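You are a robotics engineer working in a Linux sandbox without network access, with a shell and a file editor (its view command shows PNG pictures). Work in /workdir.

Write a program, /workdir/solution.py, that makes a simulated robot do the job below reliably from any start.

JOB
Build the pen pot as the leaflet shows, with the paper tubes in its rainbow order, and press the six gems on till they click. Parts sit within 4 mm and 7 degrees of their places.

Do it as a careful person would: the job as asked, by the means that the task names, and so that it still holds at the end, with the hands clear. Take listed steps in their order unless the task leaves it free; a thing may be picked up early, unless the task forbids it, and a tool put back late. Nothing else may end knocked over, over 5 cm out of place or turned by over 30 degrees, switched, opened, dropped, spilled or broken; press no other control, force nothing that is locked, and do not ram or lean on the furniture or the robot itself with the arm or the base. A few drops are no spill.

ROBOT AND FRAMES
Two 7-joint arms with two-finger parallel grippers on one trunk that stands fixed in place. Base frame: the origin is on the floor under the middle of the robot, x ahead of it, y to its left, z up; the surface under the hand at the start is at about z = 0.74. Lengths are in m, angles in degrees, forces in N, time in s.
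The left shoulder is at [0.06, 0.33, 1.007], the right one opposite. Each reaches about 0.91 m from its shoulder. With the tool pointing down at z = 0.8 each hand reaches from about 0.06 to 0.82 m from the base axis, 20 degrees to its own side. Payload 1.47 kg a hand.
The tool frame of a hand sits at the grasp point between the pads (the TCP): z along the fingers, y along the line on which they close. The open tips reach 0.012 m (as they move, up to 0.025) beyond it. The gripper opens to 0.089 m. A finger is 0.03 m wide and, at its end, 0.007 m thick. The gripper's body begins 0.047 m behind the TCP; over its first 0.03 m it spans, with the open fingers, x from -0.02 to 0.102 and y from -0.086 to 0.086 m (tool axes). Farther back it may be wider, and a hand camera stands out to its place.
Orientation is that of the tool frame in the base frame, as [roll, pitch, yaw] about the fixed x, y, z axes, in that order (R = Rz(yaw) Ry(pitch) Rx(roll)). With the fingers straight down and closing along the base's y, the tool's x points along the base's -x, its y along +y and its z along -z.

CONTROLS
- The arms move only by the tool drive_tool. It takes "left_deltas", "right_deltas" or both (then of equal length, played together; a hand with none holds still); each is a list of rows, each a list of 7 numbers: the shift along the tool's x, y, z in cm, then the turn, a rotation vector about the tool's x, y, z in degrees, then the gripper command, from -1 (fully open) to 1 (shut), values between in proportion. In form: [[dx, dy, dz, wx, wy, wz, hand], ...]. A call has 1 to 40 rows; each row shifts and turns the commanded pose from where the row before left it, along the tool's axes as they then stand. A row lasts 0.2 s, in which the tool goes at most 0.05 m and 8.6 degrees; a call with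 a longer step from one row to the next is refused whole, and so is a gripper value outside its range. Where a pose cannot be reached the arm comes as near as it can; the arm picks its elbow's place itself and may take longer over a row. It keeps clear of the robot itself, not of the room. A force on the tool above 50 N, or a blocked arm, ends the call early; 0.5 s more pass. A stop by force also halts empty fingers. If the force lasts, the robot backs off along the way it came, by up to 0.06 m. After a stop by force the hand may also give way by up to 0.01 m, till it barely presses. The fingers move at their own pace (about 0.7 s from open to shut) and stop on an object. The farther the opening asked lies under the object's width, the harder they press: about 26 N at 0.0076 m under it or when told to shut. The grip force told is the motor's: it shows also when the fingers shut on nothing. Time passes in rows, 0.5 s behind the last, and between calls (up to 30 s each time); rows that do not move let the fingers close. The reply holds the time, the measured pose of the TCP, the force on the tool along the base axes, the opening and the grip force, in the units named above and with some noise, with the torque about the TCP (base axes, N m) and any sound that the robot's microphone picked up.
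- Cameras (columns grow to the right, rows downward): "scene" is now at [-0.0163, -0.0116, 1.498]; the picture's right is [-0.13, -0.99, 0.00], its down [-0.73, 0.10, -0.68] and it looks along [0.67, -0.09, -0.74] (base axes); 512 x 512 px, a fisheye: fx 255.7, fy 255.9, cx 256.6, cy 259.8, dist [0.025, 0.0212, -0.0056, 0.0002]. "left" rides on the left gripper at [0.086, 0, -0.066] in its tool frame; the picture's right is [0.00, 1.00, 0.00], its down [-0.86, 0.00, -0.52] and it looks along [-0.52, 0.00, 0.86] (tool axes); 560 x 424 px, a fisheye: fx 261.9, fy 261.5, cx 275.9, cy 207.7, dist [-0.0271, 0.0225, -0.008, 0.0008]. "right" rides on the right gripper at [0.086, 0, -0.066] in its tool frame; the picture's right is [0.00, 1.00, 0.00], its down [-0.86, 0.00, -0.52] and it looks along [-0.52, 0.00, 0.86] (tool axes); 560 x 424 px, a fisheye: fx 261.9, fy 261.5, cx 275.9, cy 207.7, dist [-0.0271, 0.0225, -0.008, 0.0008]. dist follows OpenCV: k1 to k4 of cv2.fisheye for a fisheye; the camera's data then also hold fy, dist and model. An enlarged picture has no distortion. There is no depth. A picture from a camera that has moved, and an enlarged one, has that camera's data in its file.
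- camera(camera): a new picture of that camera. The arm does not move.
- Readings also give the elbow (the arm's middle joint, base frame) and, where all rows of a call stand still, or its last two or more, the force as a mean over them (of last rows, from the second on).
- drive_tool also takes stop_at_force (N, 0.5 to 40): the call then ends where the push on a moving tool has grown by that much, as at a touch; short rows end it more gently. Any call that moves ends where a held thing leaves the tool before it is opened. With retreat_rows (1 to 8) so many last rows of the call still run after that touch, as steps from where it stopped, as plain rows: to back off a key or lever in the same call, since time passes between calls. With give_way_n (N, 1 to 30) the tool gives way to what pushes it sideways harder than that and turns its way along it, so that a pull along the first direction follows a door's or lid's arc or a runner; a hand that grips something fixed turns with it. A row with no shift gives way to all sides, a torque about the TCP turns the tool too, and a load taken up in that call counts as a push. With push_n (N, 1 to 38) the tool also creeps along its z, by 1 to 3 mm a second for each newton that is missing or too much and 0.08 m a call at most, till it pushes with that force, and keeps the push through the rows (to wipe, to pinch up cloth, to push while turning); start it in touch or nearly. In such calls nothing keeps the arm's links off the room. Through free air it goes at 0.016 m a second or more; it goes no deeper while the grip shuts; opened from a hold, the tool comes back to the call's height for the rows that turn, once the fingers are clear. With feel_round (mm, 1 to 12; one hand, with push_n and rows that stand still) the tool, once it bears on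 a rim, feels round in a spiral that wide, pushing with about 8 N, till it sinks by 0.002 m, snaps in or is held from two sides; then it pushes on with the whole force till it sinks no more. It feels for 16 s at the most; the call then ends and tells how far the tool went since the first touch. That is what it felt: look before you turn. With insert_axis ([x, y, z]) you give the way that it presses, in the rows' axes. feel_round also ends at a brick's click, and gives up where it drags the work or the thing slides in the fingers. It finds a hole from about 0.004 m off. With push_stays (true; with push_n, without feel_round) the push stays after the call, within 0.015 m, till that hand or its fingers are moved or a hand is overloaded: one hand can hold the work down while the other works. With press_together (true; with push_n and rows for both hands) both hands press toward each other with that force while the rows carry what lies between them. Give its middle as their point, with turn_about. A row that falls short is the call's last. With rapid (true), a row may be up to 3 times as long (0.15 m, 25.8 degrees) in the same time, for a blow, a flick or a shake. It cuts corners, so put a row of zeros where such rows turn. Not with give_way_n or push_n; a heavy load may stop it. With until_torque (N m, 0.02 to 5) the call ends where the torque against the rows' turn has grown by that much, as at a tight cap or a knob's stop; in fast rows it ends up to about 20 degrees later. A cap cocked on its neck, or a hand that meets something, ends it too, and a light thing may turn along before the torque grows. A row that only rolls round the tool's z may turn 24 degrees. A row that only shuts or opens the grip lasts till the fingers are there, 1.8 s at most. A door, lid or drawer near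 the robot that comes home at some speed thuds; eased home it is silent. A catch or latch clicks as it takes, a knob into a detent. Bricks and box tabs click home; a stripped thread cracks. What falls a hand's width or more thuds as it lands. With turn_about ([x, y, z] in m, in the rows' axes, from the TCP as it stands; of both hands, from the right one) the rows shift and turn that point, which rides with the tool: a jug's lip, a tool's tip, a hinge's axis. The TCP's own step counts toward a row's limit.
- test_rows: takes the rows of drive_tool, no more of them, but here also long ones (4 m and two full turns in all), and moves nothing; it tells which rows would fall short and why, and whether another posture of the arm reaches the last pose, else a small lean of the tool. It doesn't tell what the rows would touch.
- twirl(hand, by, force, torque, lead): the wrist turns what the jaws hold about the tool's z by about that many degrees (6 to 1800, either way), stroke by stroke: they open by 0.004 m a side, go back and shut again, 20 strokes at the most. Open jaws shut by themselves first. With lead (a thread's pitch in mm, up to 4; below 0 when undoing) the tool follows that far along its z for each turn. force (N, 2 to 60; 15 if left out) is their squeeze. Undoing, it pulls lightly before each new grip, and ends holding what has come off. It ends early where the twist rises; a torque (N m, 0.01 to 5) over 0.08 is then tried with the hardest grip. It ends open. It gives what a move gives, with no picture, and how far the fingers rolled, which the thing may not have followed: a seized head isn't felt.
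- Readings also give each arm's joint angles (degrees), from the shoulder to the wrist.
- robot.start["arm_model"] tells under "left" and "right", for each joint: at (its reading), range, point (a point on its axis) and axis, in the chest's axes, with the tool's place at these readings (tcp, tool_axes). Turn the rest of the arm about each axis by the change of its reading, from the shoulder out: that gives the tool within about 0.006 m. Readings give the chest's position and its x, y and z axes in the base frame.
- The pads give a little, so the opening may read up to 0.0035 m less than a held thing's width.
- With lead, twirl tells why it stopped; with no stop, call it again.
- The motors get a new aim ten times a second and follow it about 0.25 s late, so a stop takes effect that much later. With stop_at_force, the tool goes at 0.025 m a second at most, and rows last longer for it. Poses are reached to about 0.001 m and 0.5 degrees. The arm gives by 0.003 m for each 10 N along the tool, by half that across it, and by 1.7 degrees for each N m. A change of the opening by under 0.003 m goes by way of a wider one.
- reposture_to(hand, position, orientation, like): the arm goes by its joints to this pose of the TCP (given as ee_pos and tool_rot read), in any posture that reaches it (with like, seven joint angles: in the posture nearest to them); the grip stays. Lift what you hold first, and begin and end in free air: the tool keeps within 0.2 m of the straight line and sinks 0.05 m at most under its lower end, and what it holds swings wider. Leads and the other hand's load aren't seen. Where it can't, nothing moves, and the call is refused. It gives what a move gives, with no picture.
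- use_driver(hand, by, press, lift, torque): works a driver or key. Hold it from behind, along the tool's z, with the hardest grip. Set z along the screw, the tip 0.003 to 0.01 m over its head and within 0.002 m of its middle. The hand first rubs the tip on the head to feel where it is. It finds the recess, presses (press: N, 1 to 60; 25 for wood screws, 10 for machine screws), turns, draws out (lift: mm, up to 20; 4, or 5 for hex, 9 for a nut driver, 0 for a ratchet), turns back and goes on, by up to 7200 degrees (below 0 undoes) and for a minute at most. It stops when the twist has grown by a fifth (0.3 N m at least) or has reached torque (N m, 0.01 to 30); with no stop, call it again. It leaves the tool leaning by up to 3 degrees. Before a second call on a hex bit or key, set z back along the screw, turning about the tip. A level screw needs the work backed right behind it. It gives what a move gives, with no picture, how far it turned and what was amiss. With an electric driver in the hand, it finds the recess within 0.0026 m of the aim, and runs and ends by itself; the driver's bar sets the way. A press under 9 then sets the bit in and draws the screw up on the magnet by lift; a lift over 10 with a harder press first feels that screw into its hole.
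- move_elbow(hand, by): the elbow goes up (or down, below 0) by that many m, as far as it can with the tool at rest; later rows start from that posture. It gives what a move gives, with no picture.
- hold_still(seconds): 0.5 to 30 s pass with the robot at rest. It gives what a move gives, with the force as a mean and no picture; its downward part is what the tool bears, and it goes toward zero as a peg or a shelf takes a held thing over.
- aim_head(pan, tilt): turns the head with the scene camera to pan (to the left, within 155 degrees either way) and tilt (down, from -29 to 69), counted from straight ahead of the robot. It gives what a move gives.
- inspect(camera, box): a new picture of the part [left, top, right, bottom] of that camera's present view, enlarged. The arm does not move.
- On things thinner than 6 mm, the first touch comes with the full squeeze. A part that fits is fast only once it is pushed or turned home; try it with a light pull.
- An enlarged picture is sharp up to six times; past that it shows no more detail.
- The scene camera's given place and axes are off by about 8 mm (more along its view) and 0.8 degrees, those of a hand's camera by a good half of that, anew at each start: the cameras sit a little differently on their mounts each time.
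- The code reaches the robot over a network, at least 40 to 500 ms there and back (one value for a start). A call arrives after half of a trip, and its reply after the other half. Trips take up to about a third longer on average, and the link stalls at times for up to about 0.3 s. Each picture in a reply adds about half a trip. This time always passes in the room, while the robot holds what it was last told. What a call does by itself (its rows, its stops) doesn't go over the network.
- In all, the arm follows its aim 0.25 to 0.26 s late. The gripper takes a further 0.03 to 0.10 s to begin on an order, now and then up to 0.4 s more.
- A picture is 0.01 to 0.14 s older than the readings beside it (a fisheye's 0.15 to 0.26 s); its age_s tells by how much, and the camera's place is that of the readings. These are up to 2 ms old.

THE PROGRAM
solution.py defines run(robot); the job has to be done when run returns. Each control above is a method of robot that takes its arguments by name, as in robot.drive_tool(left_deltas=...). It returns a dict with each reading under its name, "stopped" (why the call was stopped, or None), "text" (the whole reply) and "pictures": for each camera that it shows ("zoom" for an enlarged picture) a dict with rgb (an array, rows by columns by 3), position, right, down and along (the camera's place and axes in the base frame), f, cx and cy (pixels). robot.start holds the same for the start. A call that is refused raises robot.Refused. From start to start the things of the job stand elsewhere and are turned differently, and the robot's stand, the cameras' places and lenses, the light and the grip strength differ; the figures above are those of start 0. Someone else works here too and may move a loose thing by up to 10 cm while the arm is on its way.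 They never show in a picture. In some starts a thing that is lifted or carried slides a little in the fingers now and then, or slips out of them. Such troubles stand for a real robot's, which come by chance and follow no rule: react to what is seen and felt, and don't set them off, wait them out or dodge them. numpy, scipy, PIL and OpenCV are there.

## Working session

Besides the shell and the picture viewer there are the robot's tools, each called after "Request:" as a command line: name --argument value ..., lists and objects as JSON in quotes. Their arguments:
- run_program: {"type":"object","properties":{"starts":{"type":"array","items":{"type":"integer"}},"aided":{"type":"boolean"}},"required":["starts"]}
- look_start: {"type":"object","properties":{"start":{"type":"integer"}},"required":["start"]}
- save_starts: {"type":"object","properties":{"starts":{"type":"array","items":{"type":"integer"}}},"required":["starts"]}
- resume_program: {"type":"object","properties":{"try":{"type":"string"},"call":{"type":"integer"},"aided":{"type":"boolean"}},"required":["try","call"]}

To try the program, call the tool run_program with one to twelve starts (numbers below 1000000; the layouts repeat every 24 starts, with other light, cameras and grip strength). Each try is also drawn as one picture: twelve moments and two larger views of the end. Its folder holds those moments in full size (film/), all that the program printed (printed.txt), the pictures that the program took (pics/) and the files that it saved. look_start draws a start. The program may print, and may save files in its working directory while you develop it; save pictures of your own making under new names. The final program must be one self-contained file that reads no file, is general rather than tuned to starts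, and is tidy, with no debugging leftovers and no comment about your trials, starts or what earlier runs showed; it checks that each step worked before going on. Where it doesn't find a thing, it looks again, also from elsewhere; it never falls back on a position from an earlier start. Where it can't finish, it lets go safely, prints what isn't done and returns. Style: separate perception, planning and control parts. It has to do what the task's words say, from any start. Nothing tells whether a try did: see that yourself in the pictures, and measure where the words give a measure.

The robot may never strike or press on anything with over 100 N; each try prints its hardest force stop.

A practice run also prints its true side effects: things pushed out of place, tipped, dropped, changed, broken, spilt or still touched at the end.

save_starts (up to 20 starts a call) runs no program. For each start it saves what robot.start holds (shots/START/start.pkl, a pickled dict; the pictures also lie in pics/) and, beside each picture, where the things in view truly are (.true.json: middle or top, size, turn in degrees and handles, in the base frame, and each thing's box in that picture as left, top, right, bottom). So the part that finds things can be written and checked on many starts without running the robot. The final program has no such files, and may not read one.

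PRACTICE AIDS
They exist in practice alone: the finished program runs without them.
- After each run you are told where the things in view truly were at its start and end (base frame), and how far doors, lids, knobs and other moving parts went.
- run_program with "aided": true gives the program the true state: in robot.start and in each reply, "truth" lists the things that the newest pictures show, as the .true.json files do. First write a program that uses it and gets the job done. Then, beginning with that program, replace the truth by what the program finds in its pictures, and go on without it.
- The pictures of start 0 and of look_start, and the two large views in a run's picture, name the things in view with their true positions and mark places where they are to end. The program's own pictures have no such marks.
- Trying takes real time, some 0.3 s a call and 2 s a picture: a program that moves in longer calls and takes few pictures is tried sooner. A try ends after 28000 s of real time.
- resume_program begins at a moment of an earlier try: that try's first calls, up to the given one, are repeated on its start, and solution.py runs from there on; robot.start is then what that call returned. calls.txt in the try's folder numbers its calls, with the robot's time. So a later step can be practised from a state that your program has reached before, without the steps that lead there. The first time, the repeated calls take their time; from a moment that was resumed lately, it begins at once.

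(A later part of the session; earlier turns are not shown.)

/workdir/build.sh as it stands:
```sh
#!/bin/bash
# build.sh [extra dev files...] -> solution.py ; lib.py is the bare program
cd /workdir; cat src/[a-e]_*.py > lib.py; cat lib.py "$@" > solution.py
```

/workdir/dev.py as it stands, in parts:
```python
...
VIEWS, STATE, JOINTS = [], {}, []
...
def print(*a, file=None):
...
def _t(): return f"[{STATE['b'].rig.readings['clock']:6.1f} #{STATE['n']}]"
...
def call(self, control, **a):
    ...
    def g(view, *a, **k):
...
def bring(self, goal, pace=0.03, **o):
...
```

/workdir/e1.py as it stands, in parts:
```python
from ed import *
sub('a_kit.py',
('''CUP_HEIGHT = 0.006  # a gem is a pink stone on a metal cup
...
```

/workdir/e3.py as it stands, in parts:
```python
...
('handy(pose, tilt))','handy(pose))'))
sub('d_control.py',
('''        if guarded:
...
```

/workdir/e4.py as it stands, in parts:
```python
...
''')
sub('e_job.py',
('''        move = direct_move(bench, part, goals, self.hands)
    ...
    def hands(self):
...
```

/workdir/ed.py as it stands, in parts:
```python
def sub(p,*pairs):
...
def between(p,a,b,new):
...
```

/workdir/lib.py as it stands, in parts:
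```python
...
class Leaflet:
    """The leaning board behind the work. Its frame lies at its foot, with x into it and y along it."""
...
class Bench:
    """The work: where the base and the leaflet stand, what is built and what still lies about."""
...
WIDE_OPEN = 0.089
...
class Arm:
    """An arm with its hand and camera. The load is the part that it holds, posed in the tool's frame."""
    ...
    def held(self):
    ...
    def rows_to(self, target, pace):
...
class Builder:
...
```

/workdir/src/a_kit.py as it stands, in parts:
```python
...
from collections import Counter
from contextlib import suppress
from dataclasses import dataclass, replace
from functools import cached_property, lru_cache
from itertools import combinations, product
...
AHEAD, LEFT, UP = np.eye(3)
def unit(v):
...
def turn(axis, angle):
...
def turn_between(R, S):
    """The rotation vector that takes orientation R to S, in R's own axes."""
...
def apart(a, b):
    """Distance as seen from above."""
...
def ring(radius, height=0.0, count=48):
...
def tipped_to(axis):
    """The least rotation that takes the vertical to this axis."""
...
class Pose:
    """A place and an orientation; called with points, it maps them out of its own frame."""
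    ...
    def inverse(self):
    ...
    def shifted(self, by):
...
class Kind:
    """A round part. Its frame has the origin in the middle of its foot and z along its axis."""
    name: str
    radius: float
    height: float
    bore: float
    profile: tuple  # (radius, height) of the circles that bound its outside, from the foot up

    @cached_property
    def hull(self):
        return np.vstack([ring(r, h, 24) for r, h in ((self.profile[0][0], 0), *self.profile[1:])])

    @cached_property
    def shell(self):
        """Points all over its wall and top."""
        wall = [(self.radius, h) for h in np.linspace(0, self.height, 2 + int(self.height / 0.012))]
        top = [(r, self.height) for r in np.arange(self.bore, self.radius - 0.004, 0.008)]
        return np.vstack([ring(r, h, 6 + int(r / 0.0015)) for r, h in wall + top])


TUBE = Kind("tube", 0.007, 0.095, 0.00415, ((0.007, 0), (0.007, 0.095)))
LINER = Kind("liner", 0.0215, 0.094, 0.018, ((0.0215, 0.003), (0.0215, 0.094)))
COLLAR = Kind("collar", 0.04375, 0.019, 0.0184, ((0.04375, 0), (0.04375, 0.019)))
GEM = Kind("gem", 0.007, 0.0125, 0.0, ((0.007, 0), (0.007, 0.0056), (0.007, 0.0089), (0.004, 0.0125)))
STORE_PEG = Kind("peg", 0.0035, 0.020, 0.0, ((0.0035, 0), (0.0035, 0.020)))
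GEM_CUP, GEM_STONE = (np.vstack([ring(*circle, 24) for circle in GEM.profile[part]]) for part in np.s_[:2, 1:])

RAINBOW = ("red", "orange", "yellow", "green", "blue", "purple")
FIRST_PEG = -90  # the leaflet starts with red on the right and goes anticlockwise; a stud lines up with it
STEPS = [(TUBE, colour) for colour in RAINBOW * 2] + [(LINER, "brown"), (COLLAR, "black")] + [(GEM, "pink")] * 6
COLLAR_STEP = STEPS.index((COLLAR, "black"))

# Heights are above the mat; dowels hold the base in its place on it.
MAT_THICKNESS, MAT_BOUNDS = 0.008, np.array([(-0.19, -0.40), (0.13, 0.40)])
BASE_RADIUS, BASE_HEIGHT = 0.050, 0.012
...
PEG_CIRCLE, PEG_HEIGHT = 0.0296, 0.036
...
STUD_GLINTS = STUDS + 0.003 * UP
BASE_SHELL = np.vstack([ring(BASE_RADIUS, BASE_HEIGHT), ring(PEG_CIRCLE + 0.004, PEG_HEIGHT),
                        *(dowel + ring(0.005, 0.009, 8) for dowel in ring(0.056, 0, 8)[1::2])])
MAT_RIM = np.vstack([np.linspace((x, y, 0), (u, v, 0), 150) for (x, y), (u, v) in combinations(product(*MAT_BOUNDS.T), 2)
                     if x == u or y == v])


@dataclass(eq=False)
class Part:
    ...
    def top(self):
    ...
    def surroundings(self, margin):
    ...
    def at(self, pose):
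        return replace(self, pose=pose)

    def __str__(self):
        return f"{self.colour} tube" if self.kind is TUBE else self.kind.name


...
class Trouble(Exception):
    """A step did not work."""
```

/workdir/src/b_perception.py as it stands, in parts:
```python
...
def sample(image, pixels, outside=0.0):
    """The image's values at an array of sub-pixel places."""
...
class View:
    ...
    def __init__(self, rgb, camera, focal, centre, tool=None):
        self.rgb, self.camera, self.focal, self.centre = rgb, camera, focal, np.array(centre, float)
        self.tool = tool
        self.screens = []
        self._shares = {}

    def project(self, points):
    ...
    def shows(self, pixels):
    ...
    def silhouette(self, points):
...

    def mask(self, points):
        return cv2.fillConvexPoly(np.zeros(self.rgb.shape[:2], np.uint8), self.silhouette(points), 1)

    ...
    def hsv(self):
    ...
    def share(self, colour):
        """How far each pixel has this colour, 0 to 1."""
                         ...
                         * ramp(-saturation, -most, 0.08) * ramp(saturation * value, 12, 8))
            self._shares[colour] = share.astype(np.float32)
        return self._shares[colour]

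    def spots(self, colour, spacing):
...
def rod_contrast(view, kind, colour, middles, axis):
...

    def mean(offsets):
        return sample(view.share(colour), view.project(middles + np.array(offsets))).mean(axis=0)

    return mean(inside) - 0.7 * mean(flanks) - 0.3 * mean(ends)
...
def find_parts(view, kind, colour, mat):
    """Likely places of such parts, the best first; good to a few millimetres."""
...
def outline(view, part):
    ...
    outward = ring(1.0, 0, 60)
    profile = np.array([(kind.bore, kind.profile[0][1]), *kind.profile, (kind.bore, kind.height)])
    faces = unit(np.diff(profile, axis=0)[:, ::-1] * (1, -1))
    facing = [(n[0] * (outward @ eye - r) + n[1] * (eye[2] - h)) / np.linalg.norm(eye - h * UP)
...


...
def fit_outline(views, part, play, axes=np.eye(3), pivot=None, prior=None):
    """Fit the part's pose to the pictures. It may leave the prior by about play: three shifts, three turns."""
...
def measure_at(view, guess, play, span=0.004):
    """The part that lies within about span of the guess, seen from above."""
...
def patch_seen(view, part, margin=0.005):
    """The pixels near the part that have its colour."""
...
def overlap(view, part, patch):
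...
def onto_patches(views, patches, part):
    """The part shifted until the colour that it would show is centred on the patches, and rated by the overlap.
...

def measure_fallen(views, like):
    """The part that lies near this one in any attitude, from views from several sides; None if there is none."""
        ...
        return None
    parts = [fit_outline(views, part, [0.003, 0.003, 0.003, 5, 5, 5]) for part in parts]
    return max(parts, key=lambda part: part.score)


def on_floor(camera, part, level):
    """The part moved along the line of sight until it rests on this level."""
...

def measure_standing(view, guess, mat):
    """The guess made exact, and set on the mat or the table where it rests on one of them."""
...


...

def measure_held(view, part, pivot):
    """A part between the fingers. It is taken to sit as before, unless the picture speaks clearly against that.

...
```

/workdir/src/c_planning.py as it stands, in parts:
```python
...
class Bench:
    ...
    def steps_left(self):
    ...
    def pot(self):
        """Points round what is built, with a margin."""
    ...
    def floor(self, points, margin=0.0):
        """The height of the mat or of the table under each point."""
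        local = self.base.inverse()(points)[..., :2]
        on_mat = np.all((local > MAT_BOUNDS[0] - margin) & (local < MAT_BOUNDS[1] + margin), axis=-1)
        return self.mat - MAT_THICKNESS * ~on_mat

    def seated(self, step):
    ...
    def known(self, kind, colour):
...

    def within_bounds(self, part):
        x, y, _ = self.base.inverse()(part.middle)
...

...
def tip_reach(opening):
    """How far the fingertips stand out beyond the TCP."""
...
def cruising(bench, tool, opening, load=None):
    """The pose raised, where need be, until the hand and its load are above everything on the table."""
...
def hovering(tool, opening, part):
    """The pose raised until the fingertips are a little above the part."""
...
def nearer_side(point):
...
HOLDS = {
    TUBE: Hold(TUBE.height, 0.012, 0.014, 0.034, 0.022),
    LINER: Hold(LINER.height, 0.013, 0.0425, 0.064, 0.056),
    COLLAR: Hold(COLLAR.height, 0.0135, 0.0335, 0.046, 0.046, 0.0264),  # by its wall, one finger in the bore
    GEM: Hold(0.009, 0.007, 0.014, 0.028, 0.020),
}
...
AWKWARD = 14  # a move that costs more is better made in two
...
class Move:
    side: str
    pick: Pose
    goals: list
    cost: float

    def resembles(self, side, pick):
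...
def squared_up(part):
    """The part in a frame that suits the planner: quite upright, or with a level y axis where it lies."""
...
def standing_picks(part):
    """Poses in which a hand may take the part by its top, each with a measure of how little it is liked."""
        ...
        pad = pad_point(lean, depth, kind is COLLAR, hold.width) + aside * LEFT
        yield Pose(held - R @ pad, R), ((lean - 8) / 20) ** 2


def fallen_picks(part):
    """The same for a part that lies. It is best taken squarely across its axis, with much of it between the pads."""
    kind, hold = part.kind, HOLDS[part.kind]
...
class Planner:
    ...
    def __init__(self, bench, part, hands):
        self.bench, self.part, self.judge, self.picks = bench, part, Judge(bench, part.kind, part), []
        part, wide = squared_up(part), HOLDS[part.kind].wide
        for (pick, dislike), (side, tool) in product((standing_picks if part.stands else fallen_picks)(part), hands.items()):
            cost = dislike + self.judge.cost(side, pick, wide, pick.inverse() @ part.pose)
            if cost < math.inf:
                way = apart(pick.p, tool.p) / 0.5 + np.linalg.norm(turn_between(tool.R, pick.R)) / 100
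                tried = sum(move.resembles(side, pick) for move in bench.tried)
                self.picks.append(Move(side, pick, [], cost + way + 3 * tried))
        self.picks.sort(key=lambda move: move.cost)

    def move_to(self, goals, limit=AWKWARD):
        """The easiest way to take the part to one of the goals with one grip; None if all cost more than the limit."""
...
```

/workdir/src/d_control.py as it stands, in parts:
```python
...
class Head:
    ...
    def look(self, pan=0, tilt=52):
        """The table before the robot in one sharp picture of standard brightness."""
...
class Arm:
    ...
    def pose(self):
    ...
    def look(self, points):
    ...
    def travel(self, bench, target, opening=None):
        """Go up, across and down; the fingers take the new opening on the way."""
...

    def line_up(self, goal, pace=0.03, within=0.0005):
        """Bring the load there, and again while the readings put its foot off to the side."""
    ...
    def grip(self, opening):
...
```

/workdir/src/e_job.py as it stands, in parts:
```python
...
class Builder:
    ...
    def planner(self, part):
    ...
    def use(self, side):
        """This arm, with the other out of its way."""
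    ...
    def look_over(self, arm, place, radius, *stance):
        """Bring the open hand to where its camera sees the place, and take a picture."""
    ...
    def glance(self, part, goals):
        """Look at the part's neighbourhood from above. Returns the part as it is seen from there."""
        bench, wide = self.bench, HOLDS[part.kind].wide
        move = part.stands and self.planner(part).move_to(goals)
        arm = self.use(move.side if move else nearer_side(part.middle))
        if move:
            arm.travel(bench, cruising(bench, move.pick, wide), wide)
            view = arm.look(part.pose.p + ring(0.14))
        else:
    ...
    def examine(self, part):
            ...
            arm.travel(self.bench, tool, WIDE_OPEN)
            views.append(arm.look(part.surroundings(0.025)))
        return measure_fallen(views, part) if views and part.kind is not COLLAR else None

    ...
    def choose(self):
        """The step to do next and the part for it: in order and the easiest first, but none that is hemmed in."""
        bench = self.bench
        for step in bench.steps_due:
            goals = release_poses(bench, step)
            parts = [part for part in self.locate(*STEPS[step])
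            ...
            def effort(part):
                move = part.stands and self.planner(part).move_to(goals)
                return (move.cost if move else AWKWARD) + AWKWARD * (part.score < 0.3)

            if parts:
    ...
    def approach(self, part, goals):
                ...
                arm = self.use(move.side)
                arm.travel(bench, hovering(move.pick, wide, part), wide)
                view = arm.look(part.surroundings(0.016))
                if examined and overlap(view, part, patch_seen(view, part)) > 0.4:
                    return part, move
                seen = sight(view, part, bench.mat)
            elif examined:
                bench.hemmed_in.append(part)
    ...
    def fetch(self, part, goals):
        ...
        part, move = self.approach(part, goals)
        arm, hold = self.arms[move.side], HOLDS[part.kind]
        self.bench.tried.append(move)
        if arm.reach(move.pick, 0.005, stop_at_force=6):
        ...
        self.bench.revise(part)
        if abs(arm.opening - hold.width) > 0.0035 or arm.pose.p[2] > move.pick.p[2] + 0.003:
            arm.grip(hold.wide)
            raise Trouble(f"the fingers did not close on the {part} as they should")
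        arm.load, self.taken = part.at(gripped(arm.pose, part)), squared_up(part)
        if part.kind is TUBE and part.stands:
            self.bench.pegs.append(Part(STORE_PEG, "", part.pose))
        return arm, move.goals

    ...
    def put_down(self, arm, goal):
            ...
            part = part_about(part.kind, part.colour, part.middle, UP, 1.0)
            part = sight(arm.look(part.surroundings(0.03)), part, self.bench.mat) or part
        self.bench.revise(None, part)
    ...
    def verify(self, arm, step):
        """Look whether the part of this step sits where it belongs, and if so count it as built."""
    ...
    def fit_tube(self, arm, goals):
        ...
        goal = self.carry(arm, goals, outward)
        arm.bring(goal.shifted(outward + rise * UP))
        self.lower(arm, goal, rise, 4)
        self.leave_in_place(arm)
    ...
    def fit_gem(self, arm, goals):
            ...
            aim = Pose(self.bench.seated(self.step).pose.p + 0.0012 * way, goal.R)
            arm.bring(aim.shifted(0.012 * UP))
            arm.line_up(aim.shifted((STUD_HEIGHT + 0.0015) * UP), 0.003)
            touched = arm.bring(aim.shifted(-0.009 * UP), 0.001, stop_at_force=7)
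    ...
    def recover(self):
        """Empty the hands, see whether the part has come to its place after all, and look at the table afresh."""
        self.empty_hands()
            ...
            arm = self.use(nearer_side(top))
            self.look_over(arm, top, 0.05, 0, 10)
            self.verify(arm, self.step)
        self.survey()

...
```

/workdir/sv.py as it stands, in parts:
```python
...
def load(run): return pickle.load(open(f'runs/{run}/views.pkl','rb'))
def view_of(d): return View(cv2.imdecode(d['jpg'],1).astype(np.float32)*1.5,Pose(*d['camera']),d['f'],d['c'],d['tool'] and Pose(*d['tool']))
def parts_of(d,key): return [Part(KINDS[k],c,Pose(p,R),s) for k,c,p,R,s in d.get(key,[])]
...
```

View /workdir/v/b.png

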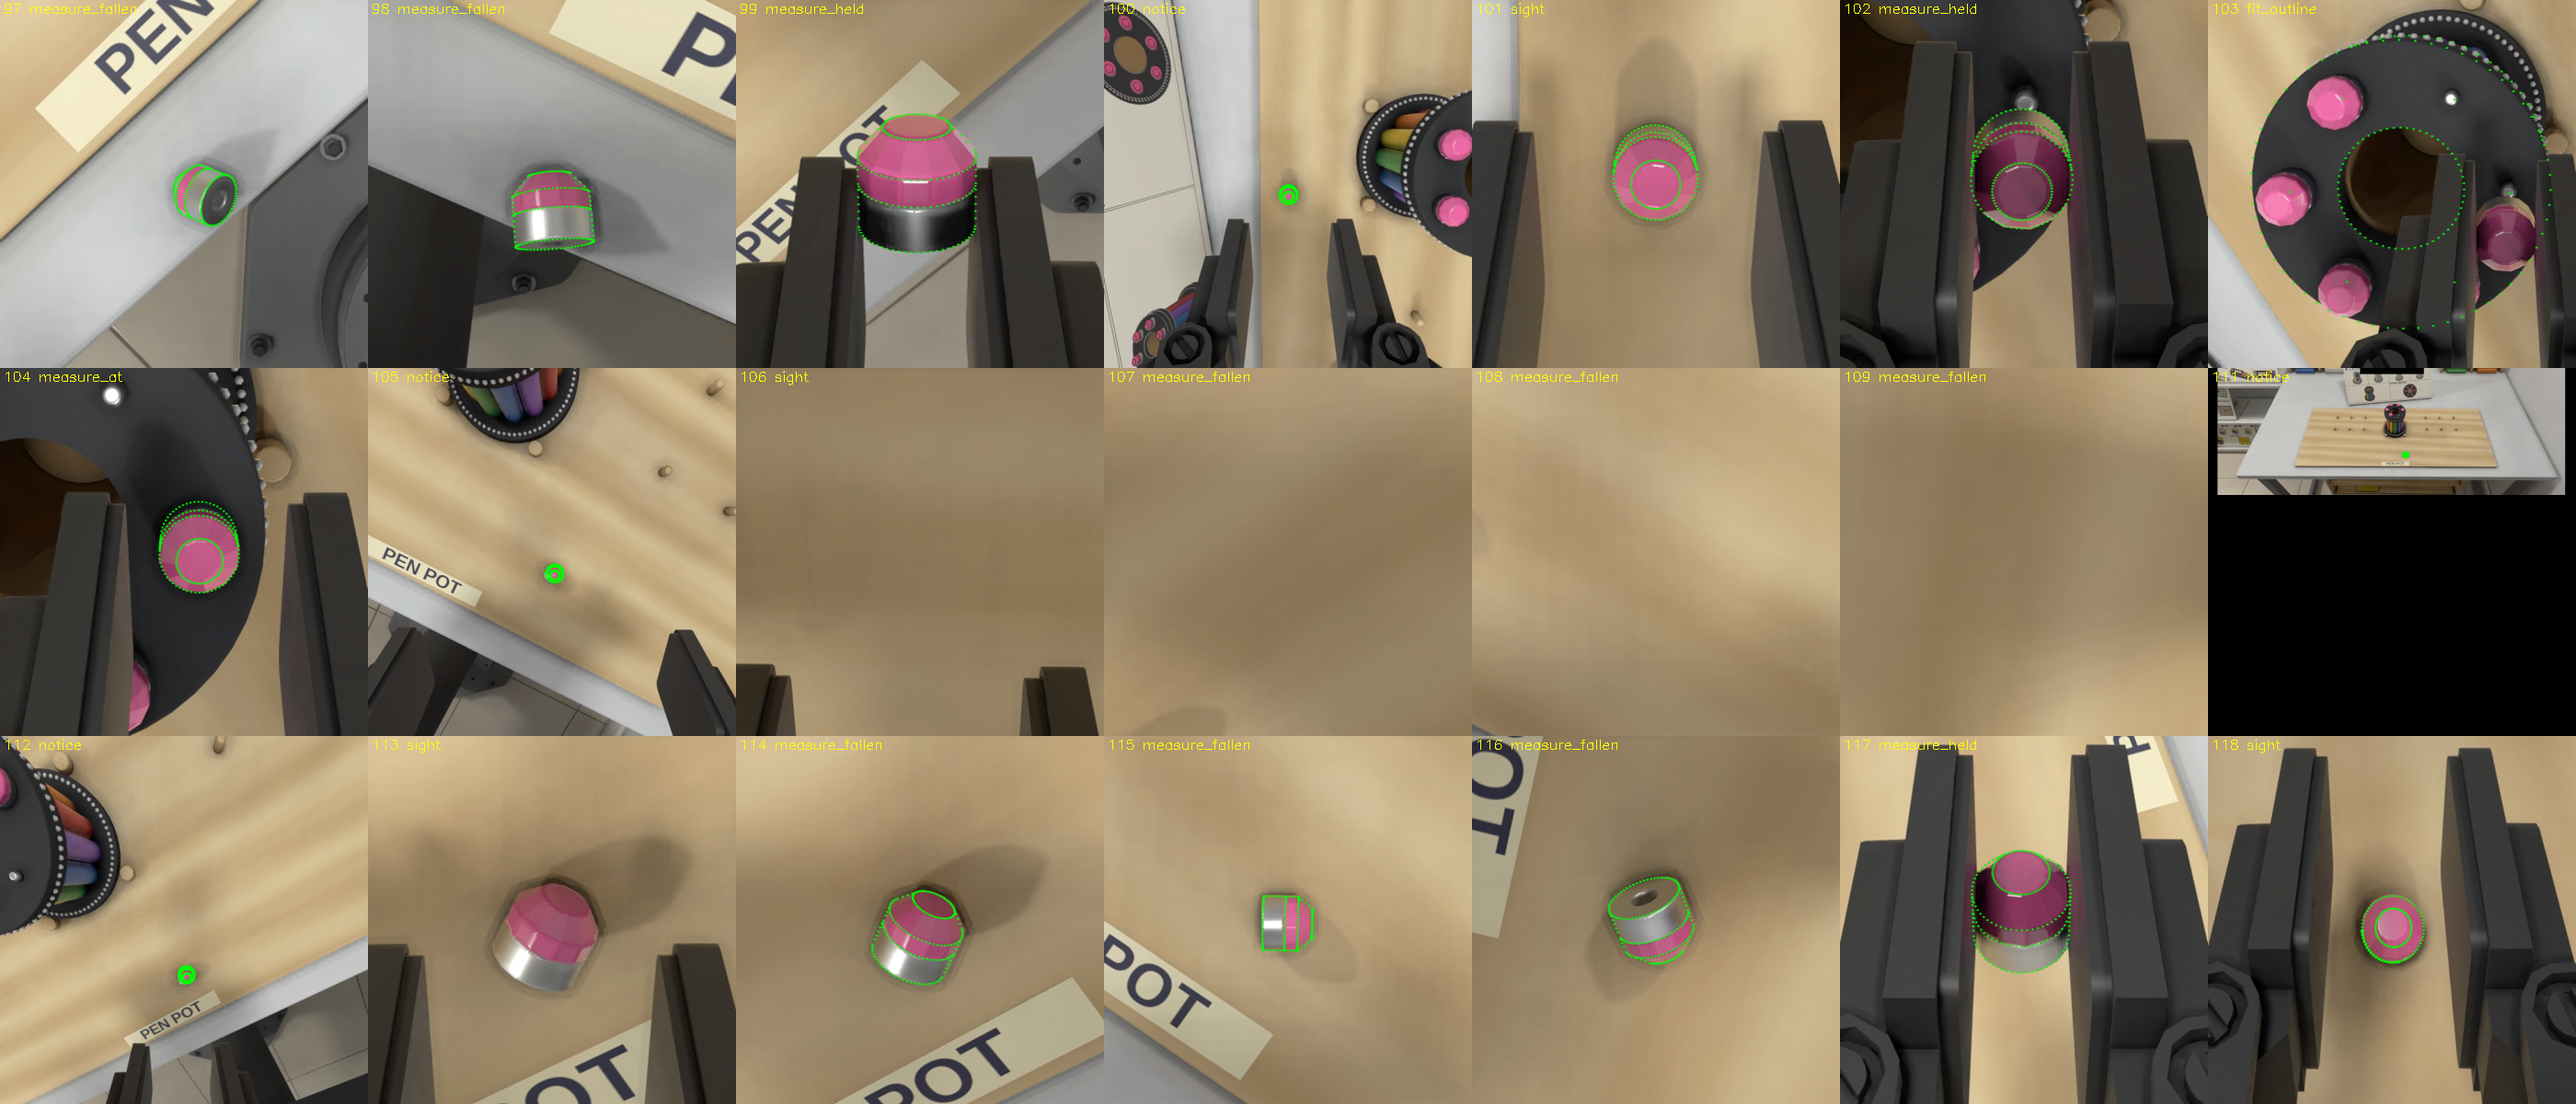

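```bash
cd /workdir && python sv.py 022_start4 39 43 48 49 86 87 88 022_start11 $(grep -h "sight liner" runs/022_start11/log.txt | sed 's/.* v\([0-9]*\) .*/\1/') s=330 c=4; cat tl.py | head -40
```

```text
from lib import *
import pickle,time,sys
np.set_printoptions(precision=1,suppress=True,linewidth=170)
def asview(z,g=1): return View(z['rgb'].astype(np.float32)*np.float32(g),Pose(z['position'],np.stack([z['right'],z['down'],z['along']],1)),z['f'],(z['cx'],z['cy']),Pose(z['tcp'],z['R']) if 'tcp' in z else None)
def show(v,parts,tag='',size=400,crop=False):
    im=(255*(v.rgb.clip(0,255)/255)**.8).astype(np.uint8)[:,:,::-1].copy(); k=size/max(im.shape[:2])
    im=cv2.resize(im,None,fx=k,fy=k,interpolation=cv2.INTER_AREA if k<1 else cv2.INTER_CUBIC)
    for p in parts:
        if p is None: continue
        pts=outline(v,p)[0]
        if p.kind is COLLAR: pts=np.vstack([pts,STUD_GLINTS])
        for q in v.project(p.pose(pts)): cv2.circle(im,tuple(np.round(((q+.5)*k-.5)*16).astype(int).clip(-30000,30000)),8,(0,255,0),-1,cv2.LINE_AA,4)
    out=np.zeros((size,size,3),np.uint8); out[:im.shape[0],:im.shape[1]]=im[:size,:size]
    cv2.putText(out,str(tag),(3,14),0,.5,(0,255,255),1); return out
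def sheet(ims,cols,name='v/b.png'):
    while len(ims)%cols: ims.append(ims[0]*0)
    cv2.imwrite(name,np.vstack([np.hstack(ims[i:i+cols]) for i in range(0,len(ims),cols)]))
def tell(p): return None if p is None else f'{p} foot {p.pose.p*1000} top {p.top*1000} tilt {p.pose.tilt:.1f} yaw {heading(p.pose.R[:,0]):.1f} axis {heading(p.pose.axis):.0f} sc {p.score:.2f}'
```

View /workdir/v/b.png

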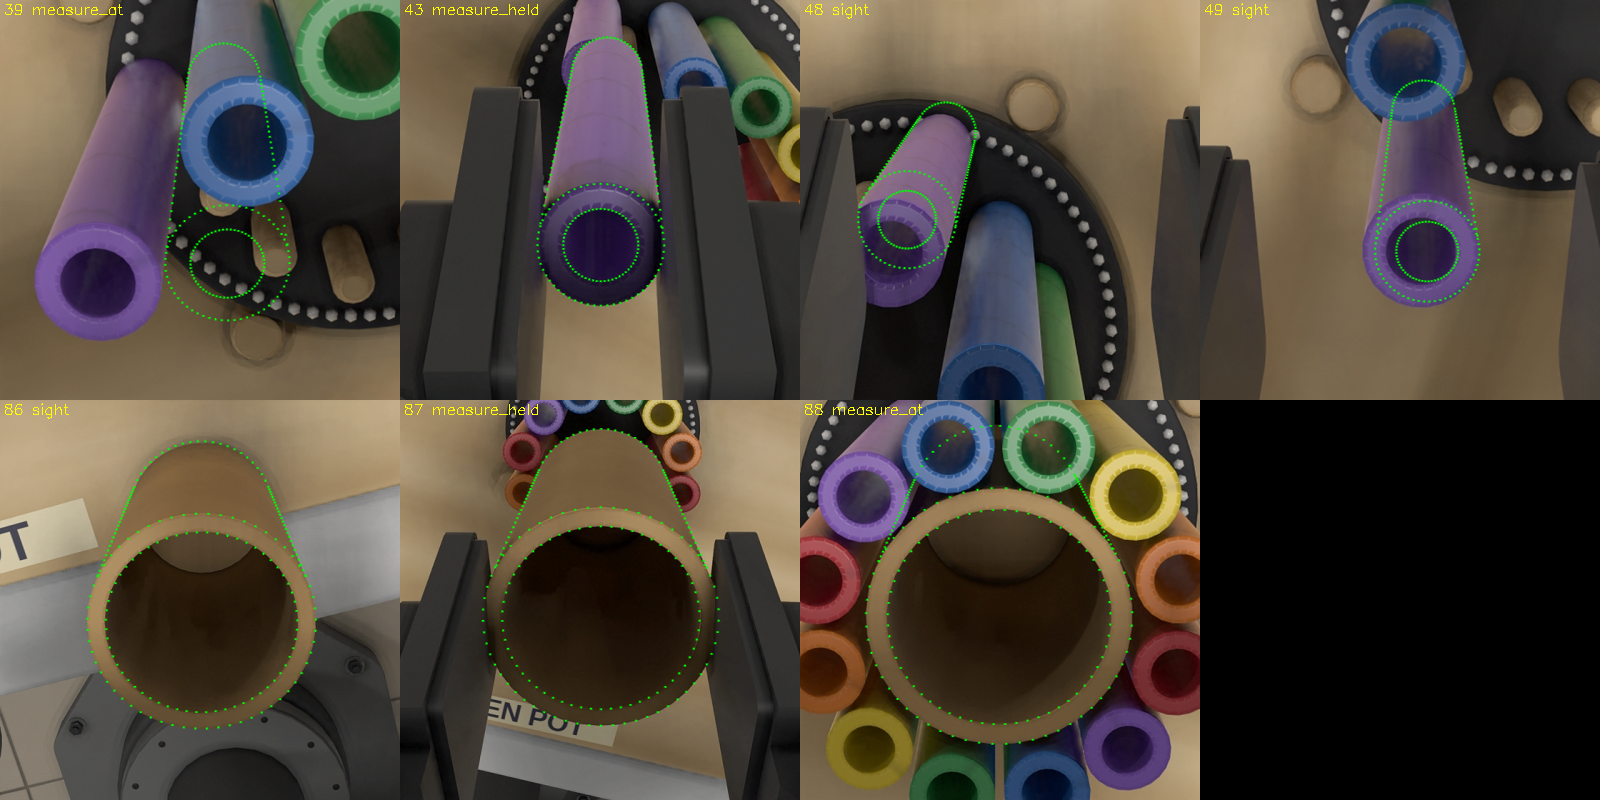

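```bash
cd /workdir && rm -rf src_022 && cp -r src src_022 && cat ed.py && for k in tube liner collar gem; do echo $k $(cat runs/022_*/log.txt runs/020_*/log.txt | grep " sight .*$k" | sed 's/.* sc \([0-9.]*\).*/\1/' | sort | head -12); done; grep -n "screens\|without(" src/*.py | cut -c1-140
```

```text
def sub(p,*pairs):
    p='src/'+p if not p.startswith(('src','dev')) else p
    s=open(p).read()
    for a,b in pairs:
        assert s.count(a)==1,(p,a,s.count(a))
        s=s.replace(a,b)
    open(p,'w').write(s)
def between(p,a,b,new):
    p='src/'+p if not p.startswith(('src','dev')) else p
    s=open(p).read(); i=s.index(a); j=s.index(b,i) if b else len(s)
    open(p,'w').write(s[:i]+new+s[j:])
tube 0.45 0.54 0.92 0.92 0.93 0.93 0.93 0.93 0.93 0.94 0.94 0.94
liner 0.87 0.90 0.91 0.91 0.95 0.95 0.96 0.96 0.96 0.97 0.98 0.99
collar 0.65 0.72 0.72 0.75 0.76 0.78 0.79 0.79 0.80 0.81 0.82 0.83
gem 0.65 0.65 0.67 0.68 0.68 0.68 0.69 0.69 0.70 0.71 0.75 0.81
src/b_perception.py:42:        self.screens = []
src/b_perception.py:70:    def without(self, things):
src/b_perception.py:73:        view.screens = [self.silhouette(points) for points in things]
src/b_perception.py:74:        for screen in view.screens:
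src/b_perception.py:81:        screens = self.screens + [self.silhouette(other.hull) for other in others
src/b_perception.py:84:        hidden = [any(covers(screen, pixel) for screen in screens) for pixel in pixels]
src/c_planning.py:89:    def notice(self, view, screens=()):
src/c_planning.py:91:        view = view.without([self.pot, self.leaflet.corners, *screens])
```

```bash
cd /workdir && python - <<'E'
from ed import *
sub('a_kit.py',
("from contextlib import suppress\n","from contextlib import suppress\nfrom copy import copy\n"),
("""BASE_SHELL = np.vstack([ring(BASE_RADIUS, BASE_HEIGHT), ring(PEG_CIRCLE + 0.004, PEG_HEIGHT),
                        *(dowel + ring(0.005, 0.009, 8) for dowel in ring(0.056, 0, 8)[1::2])])
MAT_RIM = np.vstack([np.linspace((x, y, 0), (u, v, 0), 150) for (x, y), (u, v) in combinations(product(*MAT_BOUNDS.T), 2)
                     if x == u or y == v])
""","""BASE_SHELL = np.vstack([ring(BASE_RADIUS, BASE_HEIGHT),
                        *(peg + ring(0.0035, PEG_HEIGHT, 6) for peg in ring(PEG_CIRCLE, 0, 12)),
                        *(dowel + ring(0.005, 0.009, 8) for dowel in ring(0.056, 0, 8)[1::2])])
MAT_RIM = np.vstack([np.linspace((x, y, 0), (u, v, 0), 150)
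                     for (x, y), (u, v) in combinations(product(*MAT_BOUNDS.T), 2) if x == u or y == v])
"""),
("""        return replace(self, pose=pose)
""","""        return replace(self, pose=pose)

    def end_for_end(self):
        return self.at(self.pose @ Pose(self.kind.height * UP, turn(LEFT, 180)))
"""))
sub('b_perception.py',
("        self.tool = tool\n        self.screens = []\n        self._shares = {}\n","        self.tool, self._shares = tool, {}\n"),
("""            self._shares[colour] = share.astype(np.float32)
        return self._shares[colour]
""","""            self._shares[colour] = share.astype(np.float32)
        return self._shares[colour] * self.bare
"""))
between('b_perception.py',"    def mask(self, points):","    @cached_property\n    def hsv",'''    @cached_property
    def bare(self):
        """1 where the picture counts, 0 where it is screened off."""
        return np.ones(self.rgb.shape[:2], np.uint8)

    def mask(self, points):
        return cv2.fillConvexPoly(np.zeros_like(self.bare), self.silhouette(points), 1) & self.bare

    def without(self, screens=(), parts=()):
        """The view without what lies behind the screens (sets of points), and without the pixels of the parts."""
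        view = copy(self)
        for patch in (*map(self.mask, screens), *(patch_seen(self, part, 0.002) for part in parts)):
            view.bare = view.bare & (1 - patch)
        return view

    def has_in_sight(self, part, others):
        """Whether the part lies in the picture, with neither a screen nor one of the others before it."""
        distance = np.linalg.norm(part.top - self.camera.p)
        nearer = [other.hull for other in others
                  if other is not part and np.linalg.norm(other.top - self.camera.p) < distance]
        return (self.shows(self.project(part.surroundings(0.008))).all()
                and sample(self.without(nearer).bare, self.project(part.hull)).mean() > 0.8)

''')
sub('b_perception.py',
("    profile = np.array([(kind.bore, kind.profile[0][1]), *kind.profile, (kind.bore, kind.height)])\n",
 "    foot = (0 if kind is LINER else kind.bore, kind.profile[0][1])\n    profile = np.array([foot, *kind.profile, (kind.bore, kind.height)])\n"),
("""    def mean(offsets):
        return sample(view.share(colour), view.project(middles + np.array(offsets))).mean(axis=0)
""","""    def mean(offsets):
        return sample(view.share(colour), view.project(middles + np.array(offsets))).mean(axis=0)
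"""),
("def measure_fallen(views, like):",'''def shows_mouth(views, liner):
    """Whether the liner's open end is where its pose has it: a dark hollow within a brighter rim."""
    votes = 0.0
    for view, (sign, end) in product(views, ((1, liner), (-1, liner.end_for_end()))):
        facing = unit(view.camera.p - end.top) @ end.pose.axis
        hollow, rim = (sample(view.hsv[2], view.project(end.pose(ring(r, LINER.height)))) for r in (0.014, 0.0198))
        votes += sign * max(facing - 0.1, 0) * (0.85 - np.percentile(hollow, 30) / (np.median(rim) + 1))
    return votes > 0


def measure_fallen(views, like):'''),
("""    parts = [fit_outline(views, part, [0.003, 0.003, 0.003, 5, 5, 5]) for part in parts]
    return max(parts, key=lambda part: part.score)
""","""    part = max((fit_outline(views, part, [0.003] * 3 + [5] * 3) for part in parts), key=lambda part: part.score)
    inverted = part.pose.tilt > 90 if kind is TUBE else kind is LINER and not shows_mouth(views, part)
    return part.end_for_end() if inverted else part
"""))
between('b_perception.py',"def measure_standing(view, guess, mat):","def measure_held(",'''def measure_standing(view, guess, level):
    """The guess made exact and set on the level; but a collar may lie on top of something."""
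    rise, lean, spin = (0.006, 5, 10) if guess.kind is COLLAR else (0, 2, 0)
    if guess.kind is GEM:
        guess = onto_patches([view], [patch_seen(view, guess)], guess)
    part = measure_at(view, guess, [0.01, 0.01, rise, lean, lean, spin], 0.0012 if guess.kind is GEM else 0.004)
    if part.lowest > level + 0.006:
        return part
    part = on_floor(view.camera, part, level)
    if part.kind is not TUBE and part.pose.tilt < 2.5:
        part, lean = part.at(Pose(part.pose.p, tipped_to(part.pose.axis).T @ part.pose.R)), 0
        part = part.at(part.pose.shifted((level - part.lowest) * UP))
    return fit_outline([view], part, [0.01, 0.01, 0.001 * (lean > 2), lean, lean, spin])


def borne_out(view, part):
    """Whether the picture leaves no doubt that the part stands just so."""
    if part.kind is GEM and overlap(view, part, patch_seen(view, part)) < 0.8:
        return False
    if part.kind is LINER and not shows_mouth([view], part):
        return False
    return part.score > (0.45 if part.kind is COLLAR else 0.6)


def sight(view, like, ground):
    """The part of this kind and colour that stands about where it was thought to be, or None.

    ground gives the height on which things rest at points; near a step in it, both levels are tried.
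    """
    find, parts = find_standing if like.kind in (TUBE, LINER) else find_parts, []
    for level in np.unique(ground(like.middle + ring(0.02))):
        near = [guess for guess in find(view, like.kind, like.colour, level)
                if guess.score > 0.1 and apart(guess.middle, like.middle) < 0.025]
        if near:
            guess = min(near, key=lambda guess: apart(guess.middle, like.middle) / 0.1 - guess.score)
            part = measure_standing(view, guess, level)
            if level in ground(part.pose.p + ring(0.004)) and borne_out(view, part):
                parts.append(part)
    return max(parts, key=lambda part: part.score, default=None)


''')
sub('c_planning.py',
('''        """The height of the mat or of the table under each point."""
        local = self.base.inverse()(points)[..., :2]
        on_mat = np.all((local > MAT_BOUNDS[0] - margin) & (local < MAT_BOUNDS[1] + margin), axis=-1)
        return self.mat - MAT_THICKNESS * ~on_mat
''','''        """The height of the table, the mat or the base under each point."""
        local = self.base.inverse()(points)[..., :2]
        on_mat = np.all((local > MAT_BOUNDS[0] - margin) & (local < MAT_BOUNDS[1] + margin), axis=-1)
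        return self.mat - MAT_THICKNESS * ~on_mat + BASE_HEIGHT * (apart(points, self.base.p) < BASE_RADIUS + margin)

    @property
    def roof(self):
        """The height at which the next part comes to rest if it falls on the pot."""
        tops = [part.top[2] for part in self.built.values() if part.kind is not STEPS[self.steps_left[0]][0]]
        return max(tops, default=self.mat + BASE_HEIGHT)

    def ground(self, points):
        """The height at which that part comes to rest at each point."""
        return np.where(apart(points, self.base.p) < COLLAR.radius, self.roof, self.floor(points))

    def crowds_pot(self, part):
        return apart(part.hull, self.base.p).min() < BASE_RADIUS + 0.015
'''),
("    def within_bounds(self, part):",'''    def notice_on_pot(self, view, like):
        """Add a missing part of this kind and colour, if the picture shows one on the pot or against it."""
        kind, colour = like.kind, like.colour
        if len(self.known(kind, colour)) < sum(STEPS[step] == (kind, colour) for step in self.steps_left):
            found = find_parts(self.singling_out(view, like), kind, colour, self.roof)
            reach = BASE_RADIUS + kind.height / 2 if kind is TUBE else COLLAR.radius
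            self.loose += [part for part in found if part.score > 0.15 and apart(part.middle, self.base.p) < reach][:1]

    def singling_out(self, view, part):
        """The view without the pixels of other parts, which may hide this one or be taken for it."""
        others = [*self.built.values(), *(other for other in self.loose if other.colour != part.colour)]
        return view.without(parts=[other for other in others if other.kind is not COLLAR])

    def within_bounds(self, part):'''),
("""    pick: Pose
    goals: list
""","""    pick: Pose
    opening: float
    goals: list
"""),
("""        yield Pose(held - R @ pad, R), ((lean - 8) / 20) ** 2
""","""        yield Pose(held - R @ pad, R), ((lean - 8) / 20) ** 2
        if kind is not COLLAR and lean in (0, 12, 24):  # with the pads' edges only, where it stands close to something
            for x in (-0.011, 0.011):
                yield Pose(held - R @ (x, 0, tip_reach(hold.width) - depth), R), 6 + (lean / 20) ** 2
"""),
("""        part, wide = squared_up(part), HOLDS[part.kind].wide
        for (pick, dislike), (side, tool) in product((standing_picks if part.stands else fallen_picks)(part), hands.items()):
            cost = dislike + self.judge.cost(side, pick, wide, pick.inverse() @ part.pose)
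            if cost < math.inf:
                way = apart(pick.p, tool.p) / 0.5 + np.linalg.norm(turn_between(tool.R, pick.R)) / 100
                tried = sum(move.resembles(side, pick) for move in bench.tried)
                self.picks.append(Move(side, pick, [], cost + way + 3 * tried))
""","""        part, hold = squared_up(part), HOLDS[part.kind]
        picks = standing_picks(part) if part.stands else fallen_picks(part)
        for (pick, dislike), (side, tool) in product(picks, hands.items()):
            cost, opening = min((self.judge.cost(side, pick, opening, pick.inverse() @ part.pose) + tight, opening)
                                for opening, tight in ((hold.wide, 0), (hold.loose, 5)))
            if cost < math.inf:
                way = apart(pick.p, tool.p) / 0.5 + np.linalg.norm(turn_between(tool.R, pick.R)) / 100
                tried = sum(move.resembles(side, pick) for move in bench.tried)
                self.picks.append(Move(side, pick, opening, [], cost + dislike + way + 3 * tried))
"""))
sub('e_job.py',
("""        bench, wide = self.bench, HOLDS[part.kind].wide
        move = part.stands and self.planner(part).move_to(goals)
        arm = self.use(move.side if move else nearer_side(part.middle))
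        if move:
            arm.travel(bench, cruising(bench, move.pick, wide), wide)
""","""        bench, move = self.bench, part.stands and self.planner(part).move_to(goals)
        arm = self.use(move.side if move else nearer_side(part.middle))
        if move:
            arm.travel(bench, cruising(bench, move.pick, move.opening), move.opening)
"""),
("            views.append(arm.look(part.surroundings(0.025)))\n","            views.append(self.bench.singling_out(arm.look(part.surroundings(0.025)), part))\n"),
('''        """The step to do next and the part for it: in order and the easiest first, but none that is hemmed in."""
        bench = self.bench
        for step in bench.steps_due:
''','''        """The step to do next and the easiest part for it. One that crowds the pot goes first, a hemmed-in one last."""
        bench = self.bench
        for step in sorted(bench.steps_due, key=lambda step: not any(map(bench.crowds_pot, bench.known(*STEPS[step])))):
'''),
("                return (move.cost if move else AWKWARD) + AWKWARD * (part.score < 0.3)\n",
 "                return not bench.crowds_pot(part), part.score < 0.3, move.cost if move else AWKWARD\n"),
("""        bench, wide = self.bench, HOLDS[part.kind].wide
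        part, examined = self.glance(part, goals), False
""","""        bench, part, examined = self.bench, self.glance(part, goals), False
"""),
("""                arm.travel(bench, hovering(move.pick, wide, part), wide)
                view = arm.look(part.surroundings(0.016))
""","""                arm.travel(bench, hovering(move.pick, move.opening, part), move.opening)
                view = bench.singling_out(arm.look(part.surroundings(0.016)), part)
"""),
("                seen = sight(view, part, bench.mat)\n","                seen = sight(view, part, bench.ground)\n"),
("            arm.grip(hold.wide)\n","            arm.grip(move.opening)\n"),
("""        arm, hold = self.arms[move.side], HOLDS[part.kind]
""","""        arm = self.arms[move.side]
"""),
("abs(arm.opening - hold.width)","abs(arm.opening - HOLDS[part.kind].width)"),
("sight(arm.look(part.surroundings(0.03)), part, self.bench.mat)","sight(arm.look(part.surroundings(0.03)), part, self.bench.floor)"),
("""        if part.kind is TUBE and part.stands:
            self.bench.pegs.append(Part(STORE_PEG, "", part.pose))
""","""        if part.kind is TUBE and part.stands and not self.bench.crowds_pot(part):
            self.bench.pegs.append(Part(STORE_PEG, "", part.pose))
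"""),
("        arm.bring(goal.shifted(outward + rise * UP))\n","        arm.ease_to(goal.shifted(outward + rise * UP))\n"),
("            arm.bring(aim.shifted(0.012 * UP))\n","            arm.ease_to(aim.shifted(0.009 * UP))\n"),
("""            self.look_over(arm, top, 0.05, 0, 10)
            self.verify(arm, self.step)
""","""            view = self.look_over(arm, top, 0.1, 0, 10)
            if not self.verify(arm, self.step) and self.taken:
                self.bench.notice_on_pot(view, self.taken)
"""),
("see whether the part has come to its place after all, and look at the table afresh.","see whether the part has come to its place or on the pot, and look at the table afresh."))
sub('d_control.py',
("    def line_up(self, goal",'''    def ease_to(self, goal):
        """The same with care, where nothing should be in the way."""
        if self.bring(goal, 0.005, stop_at_force=6):
            raise Trouble(f"something is in the way of the {self.load}")

    def line_up(self, goal'''))
E
./build.sh dev.py; cat y7.py
```

```text
from sv import *
import glob
for r in sorted(glob.glob('runs/020_*')):
    V=load(r[5:]); mat=parts_of(V[11],'got')[0].pose.p[2] if V[11]['tag']=='notice' else None
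    mat=[p for p in parts_of(V[11],'got') if p.kind is TUBE][0].pose.p[2]
    o1=[];o2=[]
    for i,d in enumerate(V):
        if d['tag']=='sight' and d['like'][0][0]=='gem':
            v=view_of(d); l=parts_of(d,'like')[0]; g=(parts_of(d,'got') or [None])[0]; n=sight(v,l,mat)
            o1.append(f"{i}:{'-' if g is None else 'L' if not g.stands else ''}"+('none' if n is None else f"{n.score:.2f}/{overlap(v,n,patch_seen(v,n)):.2f}/{np.linalg.norm(n.pose.p-g.pose.p)*1000:.1f}"))
        if d['tag']=='measure_held' and d['like'][0][0]=='gem':
            v=view_of(d); l=parts_of(d,'like')[0]; n=measure_held(v,l,l.pose((0,0,.007)))
            o2.append(f"{i}:{n.score:.2f}/{np.linalg.norm(n.pose.p-l.pose.p)*1000:.1f}")
    print(r[5:],*o1); print('   held',*o2)
```

```bash
cd /workdir && cat > y8.py <<'E'
from sv import *
import glob,re
def bench_of(run):
    m=re.search(r'base \[ *([-\d. ]+)\] ([-\d.]+)',open(f'runs/{run}/log.txt').read()); b=np.array(m[1].split(),float)/1000
    return Bench(Pose(b,turn(UP,float(m[2]))),Leaflet(Pose(b+[.175,0,-.008]),.23))
if __name__=='__main__':
  for r in sorted(glob.glob('runs/022_*')+glob.glob('runs/020_*')):
    V=load(r[5:]); B=bench_of(r[5:]); out=[]; n_=0
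    for i,d in enumerate(V):
        if d['tag']=='sight':
            v=view_of(d); l=parts_of(d,'like')[0]; g=(parts_of(d,'got') or [None])[0]; n=sight(v,l,B.ground); n_+=1
            if (g is None)!=(n is None) or (g and (np.linalg.norm(n.top-g.top)>.0007 or n.score<g.score-.08)): out.append(f"{i} {l}: {g and (g.top*1000, round(g.score,2))} -> {n and (n.top*1000, round(n.score,2))}")
    print(r[5:],n_,*out,sep='\n   ' if out else ' ')
E
python y8.py | sed 's/array//g; s/np.float64//g'
cat > drop.py <<'E'

# ---- development: let parts go on purpose, to practise the recovery ----
RNG = np.random.default_rng()
ODDS = {TUBE: 0.3, LINER: 0.6, COLLAR: 0.6, GEM: 0.3}
DROPS = Counter()
_carry, _drive = Builder.carry, Arm.drive
def carry(self, arm, goals, *a):
    kind = arm.load.kind
    STATE['drop'] = goals[0].p[2] > self.bench.mat + 0.02 and goals[0].tilt < 10 and DROPS[kind] < {TUBE: 4, GEM: 3}.get(kind, 1) and RNG.random() < ODDS[kind]
    return _carry(self, arm, goals, *a)
Builder.carry = carry
def drive(self, poses, pace, **options):
    if not (STATE.get('drop') and self.load): return _drive(self, poses, pace, **options)
    STATE['drop'] = False; DROPS[self.load.kind] += 1
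    rows = [row for pose in poses for row in self.rows_to(pose, pace)][:38]
    j = int(RNG.integers(len(rows) // 3, len(rows) - 1)); self.asked = HOLDS[self.load.kind].wide
    for row in rows[j:]: row[6] = 1 - 2 * self.asked / WIDE_OPEN
    self.rig.call("drive_tool", **{self.side + "_deltas": rows[:j + 3]})
    self.aim = self.pose; self.parked = False
    print(_t(), f'DROPPED {self.load} in row {j}/{len(rows)} near', (self.held.pose.p - STATE['b'].bench.base.p) * 1000)
    return "the held thing left the tool"
Arm.drive = drive
E
./build.sh dev.py drop.py && python -c "import solution"
```

```text
020_start0 9
020_start10 19
020_start11
   21
   89 gem: (([381.3,  36.8, 742.2]), (0.75)) -> None
   90 gem: (([381.3,  36.1, 742.1]), (0.85)) -> None
020_start2 21
020_start4
   29
   100 gem: (([ 491.7, -285.3,  742.5]), (0.7)) -> None
   104 gem: (([ 491.6, -285.5,  742.4]), (0.69)) -> None
   108 gem: (([ 500.6, -284.8,  750.4]), (0.69)) -> None
   112 gem: (([ 500.2, -285. ,  750.3]), (0.68)) -> None
   116 gem: (([ 500.2, -284.9,  750.3]), (0.65)) -> None
   120 gem: (([ 500.3, -285. ,  750.4]), (0.71)) -> None
   124 gem: (([ 491.4, -285.5,  742.3]), (0.68)) -> None
   128 gem: (([ 500.2, -284.8,  750.4]), (0.68)) -> None
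020_start6 23
020_start8 21
020_start9 23
022_start0 20
022_start11 26
022_start2 20
022_start4
   29
   48 purple tube: (([714.6,  33.9, 842.9]), (0.54)) -> (([713.3,  32.4, 854.9]), (0.83))
   49 purple tube: (([710.9,  36.1, 843. ]), (0.45)) -> (([712.8,  32.6, 855. ]), (0.81))
```

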